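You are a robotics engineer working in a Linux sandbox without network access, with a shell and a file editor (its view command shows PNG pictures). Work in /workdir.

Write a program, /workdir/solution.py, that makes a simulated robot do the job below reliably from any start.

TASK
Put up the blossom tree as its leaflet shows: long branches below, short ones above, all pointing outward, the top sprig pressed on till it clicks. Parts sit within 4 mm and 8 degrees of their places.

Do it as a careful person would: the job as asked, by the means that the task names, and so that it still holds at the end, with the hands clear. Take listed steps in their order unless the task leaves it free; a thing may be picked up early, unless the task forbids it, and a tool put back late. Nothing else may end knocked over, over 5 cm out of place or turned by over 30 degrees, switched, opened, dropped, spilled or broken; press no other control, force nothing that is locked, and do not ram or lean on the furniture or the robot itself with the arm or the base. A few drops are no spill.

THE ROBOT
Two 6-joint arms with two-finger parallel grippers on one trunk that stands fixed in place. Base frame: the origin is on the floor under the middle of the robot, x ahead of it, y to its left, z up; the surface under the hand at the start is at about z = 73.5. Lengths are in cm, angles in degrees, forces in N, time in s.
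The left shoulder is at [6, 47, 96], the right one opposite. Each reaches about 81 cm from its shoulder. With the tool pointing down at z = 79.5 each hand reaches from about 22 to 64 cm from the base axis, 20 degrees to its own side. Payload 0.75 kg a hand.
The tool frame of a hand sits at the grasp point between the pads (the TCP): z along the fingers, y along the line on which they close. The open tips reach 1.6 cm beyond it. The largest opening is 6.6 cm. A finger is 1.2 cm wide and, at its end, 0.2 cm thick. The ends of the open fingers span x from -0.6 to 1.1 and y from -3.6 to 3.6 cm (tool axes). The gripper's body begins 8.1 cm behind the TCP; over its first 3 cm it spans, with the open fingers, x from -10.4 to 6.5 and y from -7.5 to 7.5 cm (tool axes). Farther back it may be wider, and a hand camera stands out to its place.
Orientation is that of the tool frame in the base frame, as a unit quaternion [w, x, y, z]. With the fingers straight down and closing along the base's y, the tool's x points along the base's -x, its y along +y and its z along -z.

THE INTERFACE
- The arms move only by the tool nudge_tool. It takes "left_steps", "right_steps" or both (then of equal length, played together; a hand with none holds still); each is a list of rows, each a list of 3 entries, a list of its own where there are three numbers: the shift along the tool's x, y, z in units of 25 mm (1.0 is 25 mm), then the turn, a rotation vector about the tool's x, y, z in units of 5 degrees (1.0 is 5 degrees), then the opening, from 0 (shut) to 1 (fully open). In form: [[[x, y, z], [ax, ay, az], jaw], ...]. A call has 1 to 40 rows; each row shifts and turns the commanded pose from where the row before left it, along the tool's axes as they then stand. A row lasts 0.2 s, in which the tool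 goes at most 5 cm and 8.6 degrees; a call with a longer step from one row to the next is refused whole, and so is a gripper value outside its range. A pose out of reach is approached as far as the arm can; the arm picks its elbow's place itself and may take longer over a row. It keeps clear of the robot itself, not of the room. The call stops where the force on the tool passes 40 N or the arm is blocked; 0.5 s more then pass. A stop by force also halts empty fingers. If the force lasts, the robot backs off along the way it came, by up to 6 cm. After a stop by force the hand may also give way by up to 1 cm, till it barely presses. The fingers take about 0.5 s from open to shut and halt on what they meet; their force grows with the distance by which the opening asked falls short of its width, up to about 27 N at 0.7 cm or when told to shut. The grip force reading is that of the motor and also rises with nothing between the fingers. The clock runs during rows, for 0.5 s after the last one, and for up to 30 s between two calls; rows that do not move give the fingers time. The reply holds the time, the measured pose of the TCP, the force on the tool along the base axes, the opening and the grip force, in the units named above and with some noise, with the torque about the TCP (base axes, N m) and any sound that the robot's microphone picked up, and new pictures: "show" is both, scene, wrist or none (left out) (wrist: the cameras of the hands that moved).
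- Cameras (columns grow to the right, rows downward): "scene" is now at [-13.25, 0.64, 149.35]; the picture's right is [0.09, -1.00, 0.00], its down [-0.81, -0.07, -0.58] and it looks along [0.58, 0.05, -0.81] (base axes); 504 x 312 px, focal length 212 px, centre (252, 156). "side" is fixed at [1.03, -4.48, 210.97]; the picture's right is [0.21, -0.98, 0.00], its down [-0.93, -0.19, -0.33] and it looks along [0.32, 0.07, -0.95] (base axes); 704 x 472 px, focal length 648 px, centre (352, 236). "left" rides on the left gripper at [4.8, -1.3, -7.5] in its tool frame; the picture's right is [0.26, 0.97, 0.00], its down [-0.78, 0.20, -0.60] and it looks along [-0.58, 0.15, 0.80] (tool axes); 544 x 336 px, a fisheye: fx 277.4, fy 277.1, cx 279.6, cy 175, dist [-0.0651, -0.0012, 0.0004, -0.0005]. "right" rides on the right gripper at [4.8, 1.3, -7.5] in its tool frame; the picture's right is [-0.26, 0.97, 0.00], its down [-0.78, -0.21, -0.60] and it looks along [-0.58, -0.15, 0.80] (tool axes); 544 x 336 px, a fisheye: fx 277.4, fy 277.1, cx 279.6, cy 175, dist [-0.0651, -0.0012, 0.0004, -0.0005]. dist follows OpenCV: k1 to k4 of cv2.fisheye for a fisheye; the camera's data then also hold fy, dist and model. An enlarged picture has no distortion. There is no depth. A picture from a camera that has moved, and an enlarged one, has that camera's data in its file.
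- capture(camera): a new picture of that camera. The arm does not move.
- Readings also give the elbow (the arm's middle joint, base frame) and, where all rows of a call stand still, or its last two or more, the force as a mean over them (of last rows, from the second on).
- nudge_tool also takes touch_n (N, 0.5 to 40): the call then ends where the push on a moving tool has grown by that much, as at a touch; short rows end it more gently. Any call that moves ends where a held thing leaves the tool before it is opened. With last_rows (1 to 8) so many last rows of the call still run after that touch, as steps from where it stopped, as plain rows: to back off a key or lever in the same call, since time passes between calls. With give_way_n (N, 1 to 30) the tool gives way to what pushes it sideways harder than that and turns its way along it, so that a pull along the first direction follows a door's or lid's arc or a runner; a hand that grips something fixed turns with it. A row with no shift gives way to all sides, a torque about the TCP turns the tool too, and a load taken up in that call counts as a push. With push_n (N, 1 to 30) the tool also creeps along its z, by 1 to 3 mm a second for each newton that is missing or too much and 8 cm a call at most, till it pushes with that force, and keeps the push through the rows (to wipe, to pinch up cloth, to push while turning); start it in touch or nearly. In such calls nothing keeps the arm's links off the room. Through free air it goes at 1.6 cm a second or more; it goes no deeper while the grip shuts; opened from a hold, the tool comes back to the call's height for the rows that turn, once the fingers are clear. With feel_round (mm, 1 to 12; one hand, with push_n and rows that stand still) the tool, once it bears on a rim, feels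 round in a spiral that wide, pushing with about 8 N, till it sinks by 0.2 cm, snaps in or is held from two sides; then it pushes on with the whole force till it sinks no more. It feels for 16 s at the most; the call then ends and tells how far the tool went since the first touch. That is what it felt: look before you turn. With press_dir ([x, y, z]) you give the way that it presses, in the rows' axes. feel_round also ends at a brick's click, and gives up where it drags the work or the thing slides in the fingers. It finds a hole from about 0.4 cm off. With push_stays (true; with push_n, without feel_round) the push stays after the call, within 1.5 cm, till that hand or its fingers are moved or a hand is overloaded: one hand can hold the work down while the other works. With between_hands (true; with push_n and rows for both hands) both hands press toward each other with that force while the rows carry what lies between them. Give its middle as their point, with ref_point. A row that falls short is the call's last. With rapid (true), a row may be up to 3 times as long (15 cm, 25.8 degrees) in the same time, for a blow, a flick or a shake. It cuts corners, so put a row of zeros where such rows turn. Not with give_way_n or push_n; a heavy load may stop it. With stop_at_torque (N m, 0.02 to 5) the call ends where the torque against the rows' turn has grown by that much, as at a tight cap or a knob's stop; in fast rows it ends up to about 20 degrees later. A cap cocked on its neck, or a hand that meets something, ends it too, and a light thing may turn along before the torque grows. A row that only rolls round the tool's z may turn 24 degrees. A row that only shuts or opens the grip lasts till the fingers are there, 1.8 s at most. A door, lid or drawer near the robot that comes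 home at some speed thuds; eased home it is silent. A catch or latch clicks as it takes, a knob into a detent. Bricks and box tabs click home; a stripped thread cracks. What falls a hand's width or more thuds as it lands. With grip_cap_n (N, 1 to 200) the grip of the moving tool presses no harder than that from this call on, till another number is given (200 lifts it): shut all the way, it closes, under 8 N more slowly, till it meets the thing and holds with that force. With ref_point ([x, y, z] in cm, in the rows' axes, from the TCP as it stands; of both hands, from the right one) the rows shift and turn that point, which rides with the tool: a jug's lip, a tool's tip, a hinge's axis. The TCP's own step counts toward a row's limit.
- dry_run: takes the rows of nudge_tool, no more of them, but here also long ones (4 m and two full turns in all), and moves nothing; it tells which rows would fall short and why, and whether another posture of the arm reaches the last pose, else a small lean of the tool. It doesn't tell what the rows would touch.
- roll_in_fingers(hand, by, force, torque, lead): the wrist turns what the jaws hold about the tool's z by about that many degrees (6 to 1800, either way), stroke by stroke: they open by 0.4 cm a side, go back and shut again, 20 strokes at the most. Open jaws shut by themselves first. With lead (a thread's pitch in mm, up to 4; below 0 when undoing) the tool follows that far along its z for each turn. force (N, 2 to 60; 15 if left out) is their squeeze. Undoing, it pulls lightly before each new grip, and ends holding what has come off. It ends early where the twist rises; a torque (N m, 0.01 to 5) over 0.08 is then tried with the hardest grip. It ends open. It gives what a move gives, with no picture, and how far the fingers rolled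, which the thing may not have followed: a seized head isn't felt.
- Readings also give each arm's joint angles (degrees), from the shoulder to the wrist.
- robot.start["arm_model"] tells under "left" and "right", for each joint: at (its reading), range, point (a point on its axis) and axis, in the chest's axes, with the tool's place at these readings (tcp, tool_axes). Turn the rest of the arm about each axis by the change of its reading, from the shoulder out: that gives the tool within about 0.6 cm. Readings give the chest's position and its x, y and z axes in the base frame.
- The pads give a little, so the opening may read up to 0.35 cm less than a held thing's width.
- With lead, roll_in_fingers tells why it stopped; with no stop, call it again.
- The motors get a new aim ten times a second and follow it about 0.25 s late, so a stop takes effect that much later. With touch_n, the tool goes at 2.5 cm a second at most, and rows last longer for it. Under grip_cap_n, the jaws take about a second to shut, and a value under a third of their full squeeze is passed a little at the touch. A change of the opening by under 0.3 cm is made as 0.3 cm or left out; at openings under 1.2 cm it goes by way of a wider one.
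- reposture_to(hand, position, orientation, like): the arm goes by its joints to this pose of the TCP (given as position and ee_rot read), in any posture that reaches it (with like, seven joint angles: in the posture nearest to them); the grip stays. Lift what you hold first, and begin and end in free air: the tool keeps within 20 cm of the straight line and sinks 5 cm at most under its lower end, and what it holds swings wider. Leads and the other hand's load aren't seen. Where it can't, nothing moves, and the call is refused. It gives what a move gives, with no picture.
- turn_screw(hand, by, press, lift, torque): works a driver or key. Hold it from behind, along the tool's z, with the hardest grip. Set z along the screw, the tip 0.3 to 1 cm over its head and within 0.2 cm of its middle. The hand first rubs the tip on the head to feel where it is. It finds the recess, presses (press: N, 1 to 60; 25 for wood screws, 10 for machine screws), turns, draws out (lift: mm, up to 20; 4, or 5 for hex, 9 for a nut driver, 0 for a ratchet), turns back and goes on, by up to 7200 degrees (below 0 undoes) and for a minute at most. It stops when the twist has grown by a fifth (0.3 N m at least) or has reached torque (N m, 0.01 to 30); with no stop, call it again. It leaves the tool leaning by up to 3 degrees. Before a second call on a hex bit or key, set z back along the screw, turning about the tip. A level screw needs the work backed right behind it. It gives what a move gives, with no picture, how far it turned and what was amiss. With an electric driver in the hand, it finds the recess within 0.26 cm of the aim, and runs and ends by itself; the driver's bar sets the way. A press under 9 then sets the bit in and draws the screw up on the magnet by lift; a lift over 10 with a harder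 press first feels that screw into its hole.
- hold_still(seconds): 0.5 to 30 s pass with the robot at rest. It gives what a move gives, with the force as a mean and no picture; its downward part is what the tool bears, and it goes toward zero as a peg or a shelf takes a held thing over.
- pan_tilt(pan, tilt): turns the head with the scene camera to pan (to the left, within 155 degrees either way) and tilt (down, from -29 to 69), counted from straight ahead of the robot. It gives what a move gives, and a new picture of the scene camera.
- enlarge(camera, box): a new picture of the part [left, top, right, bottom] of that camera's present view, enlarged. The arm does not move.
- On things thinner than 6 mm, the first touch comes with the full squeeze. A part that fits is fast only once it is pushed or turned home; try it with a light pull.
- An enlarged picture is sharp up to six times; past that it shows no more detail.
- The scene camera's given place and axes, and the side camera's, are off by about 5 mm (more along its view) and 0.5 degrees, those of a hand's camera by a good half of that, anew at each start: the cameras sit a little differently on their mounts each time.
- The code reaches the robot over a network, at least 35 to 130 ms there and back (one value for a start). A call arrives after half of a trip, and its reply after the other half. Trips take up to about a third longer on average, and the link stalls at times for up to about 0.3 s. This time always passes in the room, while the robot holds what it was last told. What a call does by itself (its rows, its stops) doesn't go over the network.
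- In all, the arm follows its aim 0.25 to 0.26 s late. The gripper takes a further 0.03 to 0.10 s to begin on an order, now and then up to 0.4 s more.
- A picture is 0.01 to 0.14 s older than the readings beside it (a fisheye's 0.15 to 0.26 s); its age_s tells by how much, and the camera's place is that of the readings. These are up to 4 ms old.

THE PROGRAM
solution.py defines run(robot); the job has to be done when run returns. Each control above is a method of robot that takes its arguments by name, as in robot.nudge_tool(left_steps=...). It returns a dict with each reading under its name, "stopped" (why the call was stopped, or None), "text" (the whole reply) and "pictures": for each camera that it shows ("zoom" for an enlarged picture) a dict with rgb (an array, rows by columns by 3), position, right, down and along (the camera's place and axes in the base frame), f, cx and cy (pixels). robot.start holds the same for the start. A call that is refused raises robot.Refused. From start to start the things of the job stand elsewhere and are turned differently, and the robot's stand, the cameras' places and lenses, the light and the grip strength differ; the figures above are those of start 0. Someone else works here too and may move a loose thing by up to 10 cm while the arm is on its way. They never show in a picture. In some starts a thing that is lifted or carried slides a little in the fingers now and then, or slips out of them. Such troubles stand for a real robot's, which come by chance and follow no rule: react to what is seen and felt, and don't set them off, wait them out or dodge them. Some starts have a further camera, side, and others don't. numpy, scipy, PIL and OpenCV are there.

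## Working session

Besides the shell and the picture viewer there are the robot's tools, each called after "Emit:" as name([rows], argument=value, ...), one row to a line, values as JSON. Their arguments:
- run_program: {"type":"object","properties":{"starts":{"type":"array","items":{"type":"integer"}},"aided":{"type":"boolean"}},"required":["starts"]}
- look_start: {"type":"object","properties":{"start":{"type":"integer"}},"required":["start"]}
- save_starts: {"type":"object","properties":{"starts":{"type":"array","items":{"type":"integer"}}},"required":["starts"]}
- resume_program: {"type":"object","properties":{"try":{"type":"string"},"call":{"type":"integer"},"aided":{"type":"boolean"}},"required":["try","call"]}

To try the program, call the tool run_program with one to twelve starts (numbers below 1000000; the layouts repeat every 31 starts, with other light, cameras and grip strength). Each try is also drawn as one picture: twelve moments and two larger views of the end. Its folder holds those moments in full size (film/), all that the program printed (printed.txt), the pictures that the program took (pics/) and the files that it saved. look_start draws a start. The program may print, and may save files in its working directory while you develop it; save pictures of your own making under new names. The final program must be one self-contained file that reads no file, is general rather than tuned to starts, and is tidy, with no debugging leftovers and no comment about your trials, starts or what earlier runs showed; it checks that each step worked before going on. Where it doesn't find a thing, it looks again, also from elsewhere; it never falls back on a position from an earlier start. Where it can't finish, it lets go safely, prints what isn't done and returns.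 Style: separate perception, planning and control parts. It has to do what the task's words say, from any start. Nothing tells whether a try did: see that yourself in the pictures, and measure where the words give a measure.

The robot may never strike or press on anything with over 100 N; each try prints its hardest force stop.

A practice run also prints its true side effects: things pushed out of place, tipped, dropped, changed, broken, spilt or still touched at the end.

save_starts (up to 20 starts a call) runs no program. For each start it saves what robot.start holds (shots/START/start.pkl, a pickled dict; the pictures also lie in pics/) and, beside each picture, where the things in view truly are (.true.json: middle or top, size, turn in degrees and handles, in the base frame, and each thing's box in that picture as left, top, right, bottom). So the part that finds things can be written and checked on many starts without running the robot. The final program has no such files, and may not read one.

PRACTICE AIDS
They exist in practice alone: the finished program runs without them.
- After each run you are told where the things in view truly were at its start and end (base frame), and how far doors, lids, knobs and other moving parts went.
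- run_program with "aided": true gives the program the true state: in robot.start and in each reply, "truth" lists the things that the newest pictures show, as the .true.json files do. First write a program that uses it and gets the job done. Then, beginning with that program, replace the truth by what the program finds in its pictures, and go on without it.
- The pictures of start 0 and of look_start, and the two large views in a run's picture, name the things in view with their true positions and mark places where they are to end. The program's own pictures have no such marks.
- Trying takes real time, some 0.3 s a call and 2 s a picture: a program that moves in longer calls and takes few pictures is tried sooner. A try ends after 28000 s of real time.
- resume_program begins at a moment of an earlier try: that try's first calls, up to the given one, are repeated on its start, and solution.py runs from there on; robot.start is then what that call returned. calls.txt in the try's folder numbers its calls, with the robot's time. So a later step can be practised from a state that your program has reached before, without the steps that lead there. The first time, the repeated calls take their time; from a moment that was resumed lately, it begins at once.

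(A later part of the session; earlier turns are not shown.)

```bash
cd /workdir && ls -la . src dev runs | head -120 && wc -l src/*.py dev/*.py
```

```text
.:
total 36
drwxr-xr-x  8 agent agent 4096 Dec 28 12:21 .
drwxr-xr-x 22 root  root  4096 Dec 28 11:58 ..
drwxr-xr-x  3 agent agent 4096 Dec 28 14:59 dev
drwxr-xr-x  2 agent agent 4096 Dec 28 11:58 pics
drwxr-xr-x 32 agent agent 4096 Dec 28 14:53 runs
drwxr-xr-x 22 agent agent 4096 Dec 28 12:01 shots
-rw-r--r--  1 agent agent   78 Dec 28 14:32 solution.py
drwxr-xr-x  3 agent agent 4096 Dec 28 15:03 src
drwxr-xr-x  3 agent agent 4096 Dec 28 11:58 start0

dev:
total 142776
drwxr-xr-x 3 agent agent     4096 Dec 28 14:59 .
drwxr-xr-x 8 agent agent     4096 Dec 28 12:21 ..
-rw-r--r-- 1 agent agent      832 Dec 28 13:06 P.json
drwxr-xr-x 2 agent agent     4096 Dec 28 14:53 __pycache__
-rw-r--r-- 1 agent agent     7345 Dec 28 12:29 armdata0.pkl
-rw-r--r-- 1 agent agent     1419 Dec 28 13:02 balls.py
-rw-r--r-- 1 agent agent     6241 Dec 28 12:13 base.py
-rw-r--r-- 1 agent agent     1890 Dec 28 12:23 branch_fit.pkl
-rw-r--r-- 1 agent agent      370 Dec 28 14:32 c1.py
-rw-r--r-- 1 agent agent      483 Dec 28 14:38 c2.py
-rw-r--r-- 1 agent agent      148 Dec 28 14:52 c3.py
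-rw-r--r-- 1 agent agent      394 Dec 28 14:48 c4.py
-rw-r--r-- 1 agent agent      712 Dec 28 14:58 c5.py
-rw-r--r-- 1 agent agent     2208 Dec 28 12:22 cal1.py
-rw-r--r-- 1 agent agent     2753 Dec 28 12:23 cal2.py
-rw-r--r-- 1 agent agent     1536 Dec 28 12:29 cal3.py
-rw-r--r-- 1 agent agent     1962 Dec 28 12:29 cal4.py
-rw-r--r-- 1 agent agent     1338 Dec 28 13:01 carve.py
-rw-r--r-- 1 agent agent     2460 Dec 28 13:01 carve2.py
-rw-r--r-- 1 agent agent  4298210 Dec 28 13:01 carved.pkl
-rw-r--r-- 1 agent agent     1157 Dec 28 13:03 colfit.py
-rw-r--r-- 1 agent agent     4616 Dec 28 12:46 collect1.py
-rw-r--r-- 1 agent agent     2236 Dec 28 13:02 colours.py
-rw-r--r-- 1 agent agent      868 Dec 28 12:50 data.py
-rw-r--r-- 1 agent agent     6346 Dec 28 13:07 e_kit_param.py
-rw-r--r-- 1 agent agent      289 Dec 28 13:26 ed.py
-rw-r--r-- 1 agent agent     2988 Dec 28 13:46 exp1.py
-rw-r--r-- 1 agent agent      340 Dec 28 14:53 exp2.py
-rw-r--r-- 1 agent agent     1842 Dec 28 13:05 feas.py
-rw-r--r-- 1 agent agent     3028 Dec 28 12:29 fit0.pkl
-rw-r--r-- 1 agent agent    78109 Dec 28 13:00 labels.pkl
-rw-r--r-- 1 agent agent    78161 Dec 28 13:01 labels2.pkl
-rw-r--r-- 1 agent agent      498 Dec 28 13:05 layouts.py
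-rw-r--r-- 1 agent agent      643 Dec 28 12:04 mont.py
-rw-r--r-- 1 agent agent    10948 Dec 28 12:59 obs_big.pkl
-rw-r--r-- 1 agent agent     2340 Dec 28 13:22 p1.py
-rw-r--r-- 1 agent agent      833 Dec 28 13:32 p2.py
-rw-r--r-- 1 agent agent      487 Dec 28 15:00 p3.py
-rw-r--r-- 1 agent agent     2631 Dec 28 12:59 pfit.py
-rw-r--r-- 1 agent agent     1010 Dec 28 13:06 pfit2.py
-rw-r--r-- 1 agent agent   624076 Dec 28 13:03 pix.pkl
-rw-r--r-- 1 agent agent     6088 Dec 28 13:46 probe.py
-rwxr-xr-x 1 agent agent      119 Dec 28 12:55 py
-rw-r--r-- 1 agent agent     2170 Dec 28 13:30 room10.pkl
-rw-r--r-- 1 agent agent     2170 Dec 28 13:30 room12.pkl
-rw-r--r-- 1 agent agent     2170 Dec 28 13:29 room13.pkl
-rw-r--r-- 1 agent agent     2170 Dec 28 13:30 room16.pkl
-rw-r--r-- 1 agent agent     2170 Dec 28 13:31 room17.pkl
-rw-r--r-- 1 agent agent     2170 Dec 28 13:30 room19.pkl
-rw-r--r-- 1 agent agent     2170 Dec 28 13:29 room4.pkl
-rw-r--r-- 1 agent agent     1347 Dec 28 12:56 s1.py
-rw-r--r-- 1 agent agent     3276 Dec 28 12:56 s2.py
-rw-r--r-- 1 agent agent     2586 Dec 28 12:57 s3.py
-rw-r--r-- 1 agent agent     1778 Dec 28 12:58 s4.py
-rw-r--r-- 1 agent agent     1670 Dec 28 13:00 s5.py
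-rw-r--r-- 1 agent agent     3627 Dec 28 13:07 s6.py
-rw-r--r-- 1 agent agent      626 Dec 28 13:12 s7.py
-rw-r--r-- 1 agent agent     1783 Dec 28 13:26 s8.py
-rw-r--r-- 1 agent agent    13825 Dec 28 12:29 shape0.py
-rw-r--r-- 1 agent agent     3824 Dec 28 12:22 trunk_fit.pkl
-rw-r--r-- 1 agent agent 61966221 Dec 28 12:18 v0.pkl
-rw-r--r-- 1 agent agent 61973225 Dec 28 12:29 v0c.pkl
-rw-r--r-- 1 agent agent 16888059 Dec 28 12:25 v1.pkl
-rw-r--r-- 1 agent agent     1992 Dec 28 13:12 vis.py

runs:
total 128
drwxr-xr-x 32 agent agent 4096 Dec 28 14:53 .
drwxr-xr-x  8 agent agent 4096 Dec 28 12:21 ..
drwxr-xr-x  4 agent agent 4096 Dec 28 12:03 002_start0
drwxr-xr-x  4 agent agent 4096 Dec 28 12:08 003_start0
drwxr-xr-x  4 agent agent 4096 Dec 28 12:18 004_start0
drwxr-xr-x  4 agent agent 4096 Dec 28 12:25 005_start1
drwxr-xr-x  4 agent agent 4096 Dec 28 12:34 006_start2
drwxr-xr-x  4 agent agent 4096 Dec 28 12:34 006_start3
drwxr-xr-x  4 agent agent 4096 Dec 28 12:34 006_start4
drwxr-xr-x  4 agent agent 4096 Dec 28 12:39 007_start2
drwxr-xr-x  4 agent agent 4096 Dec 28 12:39 007_start3
drwxr-xr-x  4 agent agent 4096 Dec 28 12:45 008_start13
drwxr-xr-x  4 agent agent 4096 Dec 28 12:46 009_start1
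drwxr-xr-x  4 agent agent 4096 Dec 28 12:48 009_start10
drwxr-xr-x  4 agent agent 4096 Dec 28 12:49 009_start12
drwxr-xr-x  4 agent agent 4096 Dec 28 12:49 009_start16
drwxr-xr-x  4 agent agent 4096 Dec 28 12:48 009_start17
drwxr-xr-x  4 agent agent 4096 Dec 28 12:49 009_start19
drwxr-xr-x  4 agent agent 4096 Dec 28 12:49 009_start4
drwxr-xr-x  4 agent agent 4096 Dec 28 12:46 009_start7
drwxr-xr-x  6 agent agent 4096 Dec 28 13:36 010_start11
drwxr-xr-x  6 agent agent 4096 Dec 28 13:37 010_start12
drwxr-xr-x  6 agent agent 4096 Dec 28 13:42 011_start11
drwxr-xr-x  6 agent agent 4096 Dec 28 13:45 011_start12
drwxr-xr-x  6 agent agent 4096 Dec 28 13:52 012_start11
drwxr-xr-x  6 agent agent 4096 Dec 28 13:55 012_start18
drwxr-xr-x  6 agent agent 4096 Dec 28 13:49 012_start6
drwxr-xr-x  5 agent agent 4096 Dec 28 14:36 013_start18
drwxr-xr-x  3 agent agent 4096 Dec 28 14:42 014_start18
drwxr-xr-x  3 agent agent 4096 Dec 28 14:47 015_start18
drwxr-xr-x  3 agent agent 4096 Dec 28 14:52 016_start11
drwxr-xr-x  4 agent agent 4096 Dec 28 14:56 017_start6

src:
total 140
drwxr-xr-x 3 agent agent  4096 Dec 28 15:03 .
drwxr-xr-x 8 agent agent  4096 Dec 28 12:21 ..
drwxr-xr-x 2 agent agent  4096 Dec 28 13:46 __pycache__
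-rw-r--r-- 1 agent agent  2994 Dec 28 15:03 a_math.py
   117 src/a_math.py
    68 src/b_arm.py
   120 src/c_shapes.py
   138 src/d_models.py
    78 src/e_kit.py
   253 src/f_vision.py
   241 src/g_world.py
   121 src/h_motion.py
    87 src/i_grasps.py
   267 src/j_eyes.py
   129 src/k_control.py
   146 src/l_plan.py
   214 src/m_skills.py
    21 dev/balls.py
   119 dev/base.py
    11 dev/c1.py
     9 dev/c2.py
     4 dev/c3.py
     7 dev/c4.py
    13 dev/c5.py
    41 dev/cal1.py
    41 dev/cal2.py
    25 dev/cal3.py
    26 dev/cal4.py
    18 dev/carve.py
    39 dev/carve2.py
    18 dev/colfit.py
    62 dev/collect1.py
    30 dev/colours.py
    14 dev/data.py
    77 dev/e_kit_param.py
     5 dev/ed.py
    48 dev/exp1.py
     4 dev/exp2.py
    31 dev/feas.py
    10 dev/layouts.py
    12 dev/mont.py
    37 dev/p1.py
     9 dev/p2.py
     7 dev/p3.py
    38 dev/pfit.py
    14 dev/pfit2.py
   101 dev/probe.py
    23 dev/s1.py
    47 dev/s2.py
    40 dev/s3.py
    31 dev/s4.py
    27 dev/s5.py
    55 dev/s6.py
    10 dev/s7.py
    27 dev/s8.py
   230 dev/shape0.py
    29 dev/vis.py
  3389 total
```

```bash
cd /workdir && cat src/a_math.py src/b_arm.py src/c_shapes.py
```

```text
from typing import NamedTuple
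import numpy as np
import cv2
from scipy import ndimage
from scipy.spatial.transform import Rotation

UP = np.array([0.0, 0.0, 1.0])
RANDOM = np.random.default_rng(0)


def unit(v):
    v = np.asarray(v, float)
    return v / np.maximum(np.linalg.norm(v, axis=-1, keepdims=True), 1e-12)


def norm(v):
    return float(np.linalg.norm(v))


def pose(R=None, p=None):
    T = np.eye(4)
    if R is not None:
        T[:3, :3] = R
    if p is not None:
        T[:3, 3] = p
    return T


def shift(x=0.0, y=0.0, z=0.0):
    return pose(p=[x, y, z])


def rot(v):
    return Rotation.from_rotvec(v).as_matrix()


def rotvec(R):
    return Rotation.from_matrix(R).as_rotvec()


def spin(axis, angle):
    """Rotation matrix, or a stack of them, about a coordinate axis; radians."""
    angle = np.asarray(angle, float)
    i, j = (axis + 1) % 3, (axis + 2) % 3
    R = np.zeros(angle.shape + (3, 3))
    R[..., axis, axis] = 1
    R[..., i, i] = R[..., j, j] = np.cos(angle)
    R[..., j, i] = np.sin(angle)
    R[..., i, j] = -R[..., j, i]
    return R


def turn(axis, degrees):
    return pose(spin(axis, np.radians(degrees)))


def upright(rows):
    """A stack of poses from rows of x, y, z and yaw in degrees."""
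    rows = np.asarray(rows, float)
    T = np.tile(np.eye(4), (len(rows), 1, 1))
    T[:, :3, :3], T[:, :3, 3] = spin(2, np.radians(rows[:, 3])), rows[:, :3]
    return T


def inv(T):
    R = np.swapaxes(T[..., :3, :3], -1, -2)
    out = np.zeros_like(T)
    out[..., :3, :3] = R
    out[..., :3, 3] = -(R @ T[..., :3, 3:])[..., 0]
    out[..., 3, 3] = 1
    return out


def apply(T, X):
    """Points X carried by the pose T, or by each of a stack of poses."""
    X = np.asarray(X, float)
    if T.ndim == 2:
        return X @ T[:3, :3].T + T[:3, 3]
    return X @ np.swapaxes(T[..., :3, :3], -1, -2) + T[..., None, :3, 3]


def frame(p, z, x_hint):
    z = unit(z)
    x = unit(np.asarray(x_hint, float) - z * np.dot(x_hint, z))
    return pose(np.c_[x, np.cross(z, x), z], p)


def apart(A, B, at=(0, 0, 0)):
    """Distance (cm) at a point of the frames, and angle (degrees), between two poses."""
    return norm(apply(A, at) - apply(B, at)), np.degrees(norm(rotvec(A[:3, :3].T @ B[:3, :3])))


def blend(A, B, t):
    return pose(A[:3, :3] @ rot(t * rotvec(A[:3, :3].T @ B[:3, :3])), A[:3, 3] + t * (B[:3, 3] - A[:3, 3]))


def moved(T, step, about):
    """T shifted by step[:3] and turned by the rotation vector step[3:] about a point."""
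    R = rot(step[3:])
    return pose(R @ T[:3, :3], R @ (T[:3, 3] - about) + about + step[:3])


def wrap(angle):
    return (angle + np.pi) % (2 * np.pi) - np.pi


def yaw_of(T):
    return np.degrees(np.arctan2(T[1, 0], T[0, 0]))


def tilt_of(T):
    return np.degrees(np.arccos(np.clip(T[2, 2], -1, 1)))


def spread(cm, degrees):
    """Six sizes: for the shifts along, and the turns about, the three axes."""
    return np.r_[np.broadcast_to(cm, 3), np.radians(np.broadcast_to(degrees, 3))]
from a_math import *

HANDS = ("left", "right")
OTHER = {"left": "right", "right": "left"}
SIDE = {"left": 1.0, "right": -1.0}
SHOULDER = {hand: np.array([6.0, 47.0 * SIDE[hand], 96.0]) for hand in HANDS}
UPPER_ARM, FOREARM, WRIST_TO_TCP, KINK = np.hypot(30, 5.96), 30.0, 19.97, np.arctan2(5.96, 30)
JOINT_LOW = np.radians([-171, -100, 24, -170, -100, -170])
JOINT_HIGH = np.radians([171, 68, 165, 170, 121, 170])
FULL_OPENING = 6.6


def chain(hand, q):
    """Tool pose, joint axes and points on them, for one or many sets of joint angles."""
    q, s = np.asarray(q, float), -SIDE[hand]
    A = spin(2, s * q[..., 0])
    B = A @ spin(1, q[..., 1] + q[..., 2])
    C = B @ spin(2, s * q[..., 3])
    R = C @ spin(1, q[..., 4]) @ spin(2, s * q[..., 5])
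    elbow = SHOULDER[hand] + UPPER_ARM * (A @ spin(1, q[..., 1] + KINK))[..., 2]
    wrist = elbow + FOREARM * B[..., 2]
    T = np.zeros(q.shape[:-1] + (4, 4))
    T[..., :3, :3], T[..., :3, 3], T[..., 3, 3] = R, wrist + WRIST_TO_TCP * R[..., 2], 1
    shoulder = np.broadcast_to(SHOULDER[hand], elbow.shape)
    axes = np.stack([s * A[..., 2], A[..., 1], A[..., 1], s * B[..., 2], C[..., 1], s * R[..., 2]], -2)
    return T, axes, np.stack([shoulder, shoulder, elbow, wrist, wrist, wrist], -2)


def forward(hand, q):
    return chain(hand, q)[0]


def jacobian(hand, q, point):
    """Shift of a point that rides on the tool, and turn of the tool, for each joint."""
    _, axes, points = chain(hand, q)
    return np.c_[np.cross(axes, point - points), axes].T


def inverse(hand, T):
    """Both wrist postures (axis -2) for one or many tool poses; out of reach, the elbow is straight."""
    s = -SIDE[hand]
    w = T[..., :3, 3] - WRIST_TO_TCP * T[..., :3, 2] - SHOULDER[hand]
    heading = np.arctan2(w[..., 1], w[..., 0])
    bend = np.arccos(np.clip(((w * w).sum(-1) - UPPER_ARM ** 2 - FOREARM ** 2) / (2 * UPPER_ARM * FOREARM), -1, 1))
    lean = (np.arctan2(np.hypot(w[..., 0], w[..., 1]), w[..., 2])
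            - np.arctan2(FOREARM * np.sin(bend), UPPER_ARM + FOREARM * np.cos(bend)))
    M = np.swapaxes(spin(2, heading) @ spin(1, lean + bend), -1, -2) @ T[..., :3, :3]
    q = np.stack([s * heading, lean - KINK, bend + KINK, s * np.arctan2(M[..., 1, 2], M[..., 0, 2]),
                  np.arccos(np.clip(M[..., 2, 2], -1, 1)), s * np.arctan2(M[..., 2, 1], -M[..., 2, 0])], -1)
    return np.stack([q, wrap(q * [1, 1, 1, 1, -1, 1] + [0, 0, 0, np.pi, 0, np.pi])], -2)


def nearest_posture(hand, T, like):
    """The joint angles for tool poses T that lie nearest to the angles `like`."""
    like = np.asarray(like)[..., None, :]
    both = like + wrap(inverse(hand, T) - like)
    cost = np.abs(both - like).sum(-1)
    return np.where((cost[..., 0] <= cost[..., 1])[..., None], both[..., 0, :], both[..., 1, :])


def in_range(q):
    return ((q > JOINT_LOW) & (q < JOINT_HIGH)).all(-1)


def camera_mount(hand):
    """Where a hand's camera nominally sits in the tool frame."""
    s = SIDE[hand]
    return frame([4.8, -1.28 * s, -7.48], [-0.5776, 0.153 * s, 0.8018], [0.2566 * s, 0.9665, 0])
from functools import cached_property, lru_cache
from b_arm import *


def block(centre, half, radius=0.0, stuff=None, R=None):
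    """A box of that half size whose edges are rounded."""
    return pose(R, centre), np.maximum(np.array(half, float) - radius, 0), radius, stuff


def rod(a, b, radius, stuff=None):
    a, b = np.array(a, float), np.array(b, float)
    return frame((a + b) / 2, b - a, [0.3, 0.8, 0.5]), np.array([0, 0, norm(b - a) / 2]), radius, stuff


def ball(centre, radius, stuff=None):
    return pose(p=centre), np.zeros(3), radius, stuff


class Shape:
    """A rough body, made of rounded boxes, for clearances and lines of sight."""

    def __init__(self, pieces):
        self.pieces = pieces
        frames = np.array([piece[0] for piece in pieces])
        half = np.array([piece[1] for piece in pieces])
        radius = np.array([piece[2] for piece in pieces])
        self.local = np.swapaxes(inv(frames)[:, :3], 0, 1).astype(np.float32)
        self.half, self.radius = half.T[..., None].astype(np.float32), radius[:, None].astype(np.float32)
        reach = (np.abs(frames[:, :3, :3]) @ half[..., None])[..., 0] + radius[:, None]
        self.low, self.high = (frames[:, :3, 3] - reach).min(0), (frames[:, :3, 3] + reach).max(0)
        self.middle = (self.low + self.high) / 2

    def distances(self, X):
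        """Signed distance from each piece (rows) to each point (columns)."""
        d = np.abs(self.local[..., :3] @ X.T.astype(np.float32) + self.local[..., 3:]) - self.half
        inside = np.minimum(d.max(0), 0)
        return np.sqrt(np.square(np.maximum(d, 0, out=d), out=d).sum(0)) + inside - self.radius

    def distance(self, X):
        return np.concatenate([self.distances(X[i:i + 4000]).min(0) for i in range(0, max(len(X), 1), 4000)])

    @cached_property
    def balls(self):
        """Balls (x, y, z, radius) that fill the shape."""
        out = []
        for T, half, radius, _ in self.pieces:
            core, size = half - half.min(), radius + half.min()
            steps = [np.linspace(-h, h, 1 + int(np.ceil(2 * h / max(1.3 * size, 0.4)))) for h in core]
            out += [[*apply(T, p), size] for p in grid(*steps)]
            if half.min() > 0.2:
                out += [[*apply(T, p), radius] for p in grid(*np.c_[-half, half])]
        return np.array(out)


def grid(*axes):
    return np.stack(np.meshgrid(*axes, indexing="ij"), -1).reshape(-1, len(axes))


def carry(T, balls):
    """Balls carried by a pose, or by each of a stack of poses."""
    X = apply(T, balls[:, :3])
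    return np.concatenate([X, np.broadcast_to(balls[:, 3:], X.shape[:-1] + (1,))], -1)


def clearance(things, balls, enough=3.0):
    """Least gap, up to `enough`, between the things (shape, pose) and each set of balls (last but one axis)."""
    flat = np.ascontiguousarray(balls.reshape(-1, 4).T, dtype=np.float32)
    gap = np.full(flat.shape[1], enough, np.float32)
    for shape, T in things:
        middle = apply(T, shape.middle).astype(np.float32)
        reach = (np.abs(T[:3, :3]) @ (shape.high - shape.middle) + enough).astype(np.float32)
        near = np.flatnonzero(np.abs(flat[2] - middle[2]) - flat[3] < reach[2])
        for axis in (1, 0):
            near = near[np.abs(flat[axis, near] - middle[axis]) - flat[3, near] < reach[axis]]
        if len(near):
            gap[near] = np.minimum(gap[near], shape.distance(apply(inv(T), flat[:3, near].T)) - flat[3, near])
    return gap.reshape(balls.shape[:-1]).min(-1)


def in_sight(things, eyes, X, skip=1.3):
    """Whether nothing stands between each eye and each point; the last `skip` cm before a point don't count."""
    ray = eyes[..., None, :] - X
    length = np.linalg.norm(ray, axis=-1, keepdims=True)
    along = np.minimum(skip + np.cumsum(np.linspace(0, 1.5, 32))[:, None], length[..., None, :] - 1.6)
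    points = X[..., None, :] + (ray / length)[..., None, :] * along
    return clearance(things, np.concatenate([points, np.zeros_like(along)], -1), 0.1) > 0.05


@lru_cache(maxsize=None)
def gripper_shape(millimetres):
    """A hand in its tool frame, with the fingers that far apart."""
    pieces = [block([-0.1, 0, -8.4], [2.9, 7.6, 1.3], 0.8), block([-0.8, 0, -11.3], [3.0, 2.4, 2.0], 1.0),
              block([-8.0, 0, -11.3], [3.0, 2.7, 2.5], 1.2), block([-4.0, 0, -13.0], [3.0, 2.0, 1.5], 1.4),
              rod([0, 0, -15.5], [0, 0, -20], 3.8), rod([5.0, -1.4, -8.1], [5.0, 1.4, -8.1], 1.4), rod([4.6, 0, -9.3], [2.0, 0, -11.0], 1.6)]
    for side in (-1, 1):
        for z in (1.5, 1.2, 0.85, 0.4, -0.15, -0.85, -1.7, -2.7, -3.9):
            back = 1.6 - z
            radius = 0.1 + back / 6.3
            y, x = side * (millimetres / 20 + radius + 0.05 * max(-z, 0)), 0.6 + 0.35 * back - radius
            pieces.append(rod([-x, y, z], [x, y, z], radius))
        pieces.append(block([0, side * (millimetres / 20 + 1.3), -6.0], [2.0, 1.3, 1.3], 1.1))
    return Shape(pieces)


def gripper(opening):
    return gripper_shape(int(round(10 * opening)))


def arm_balls(hand, q):
    """Balls along the upper arm and the forearm."""
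    points = chain(hand, q)[2]
    shoulder, elbow, wrist = (points[..., i:i + 1, :] for i in (0, 2, 3))
    X = np.concatenate([shoulder + (elbow - shoulder) * np.linspace(0.4, 1, 4)[:, None],
                        elbow + (wrist - elbow) * np.linspace(0.15, 0.9, 7)[:, None]], -2)
    return np.concatenate([X, np.broadcast_to(np.r_[[6.5] * 4, [4.0] * 7][:, None], X.shape[:-1] + (1,))], -1)


def arm_shape(hand, q):
    _, _, points = chain(hand, q)
    return Shape([rod(0.6 * points[0] + 0.4 * points[2], points[2], 6.5), rod(points[2], points[3], 4.0)])
```

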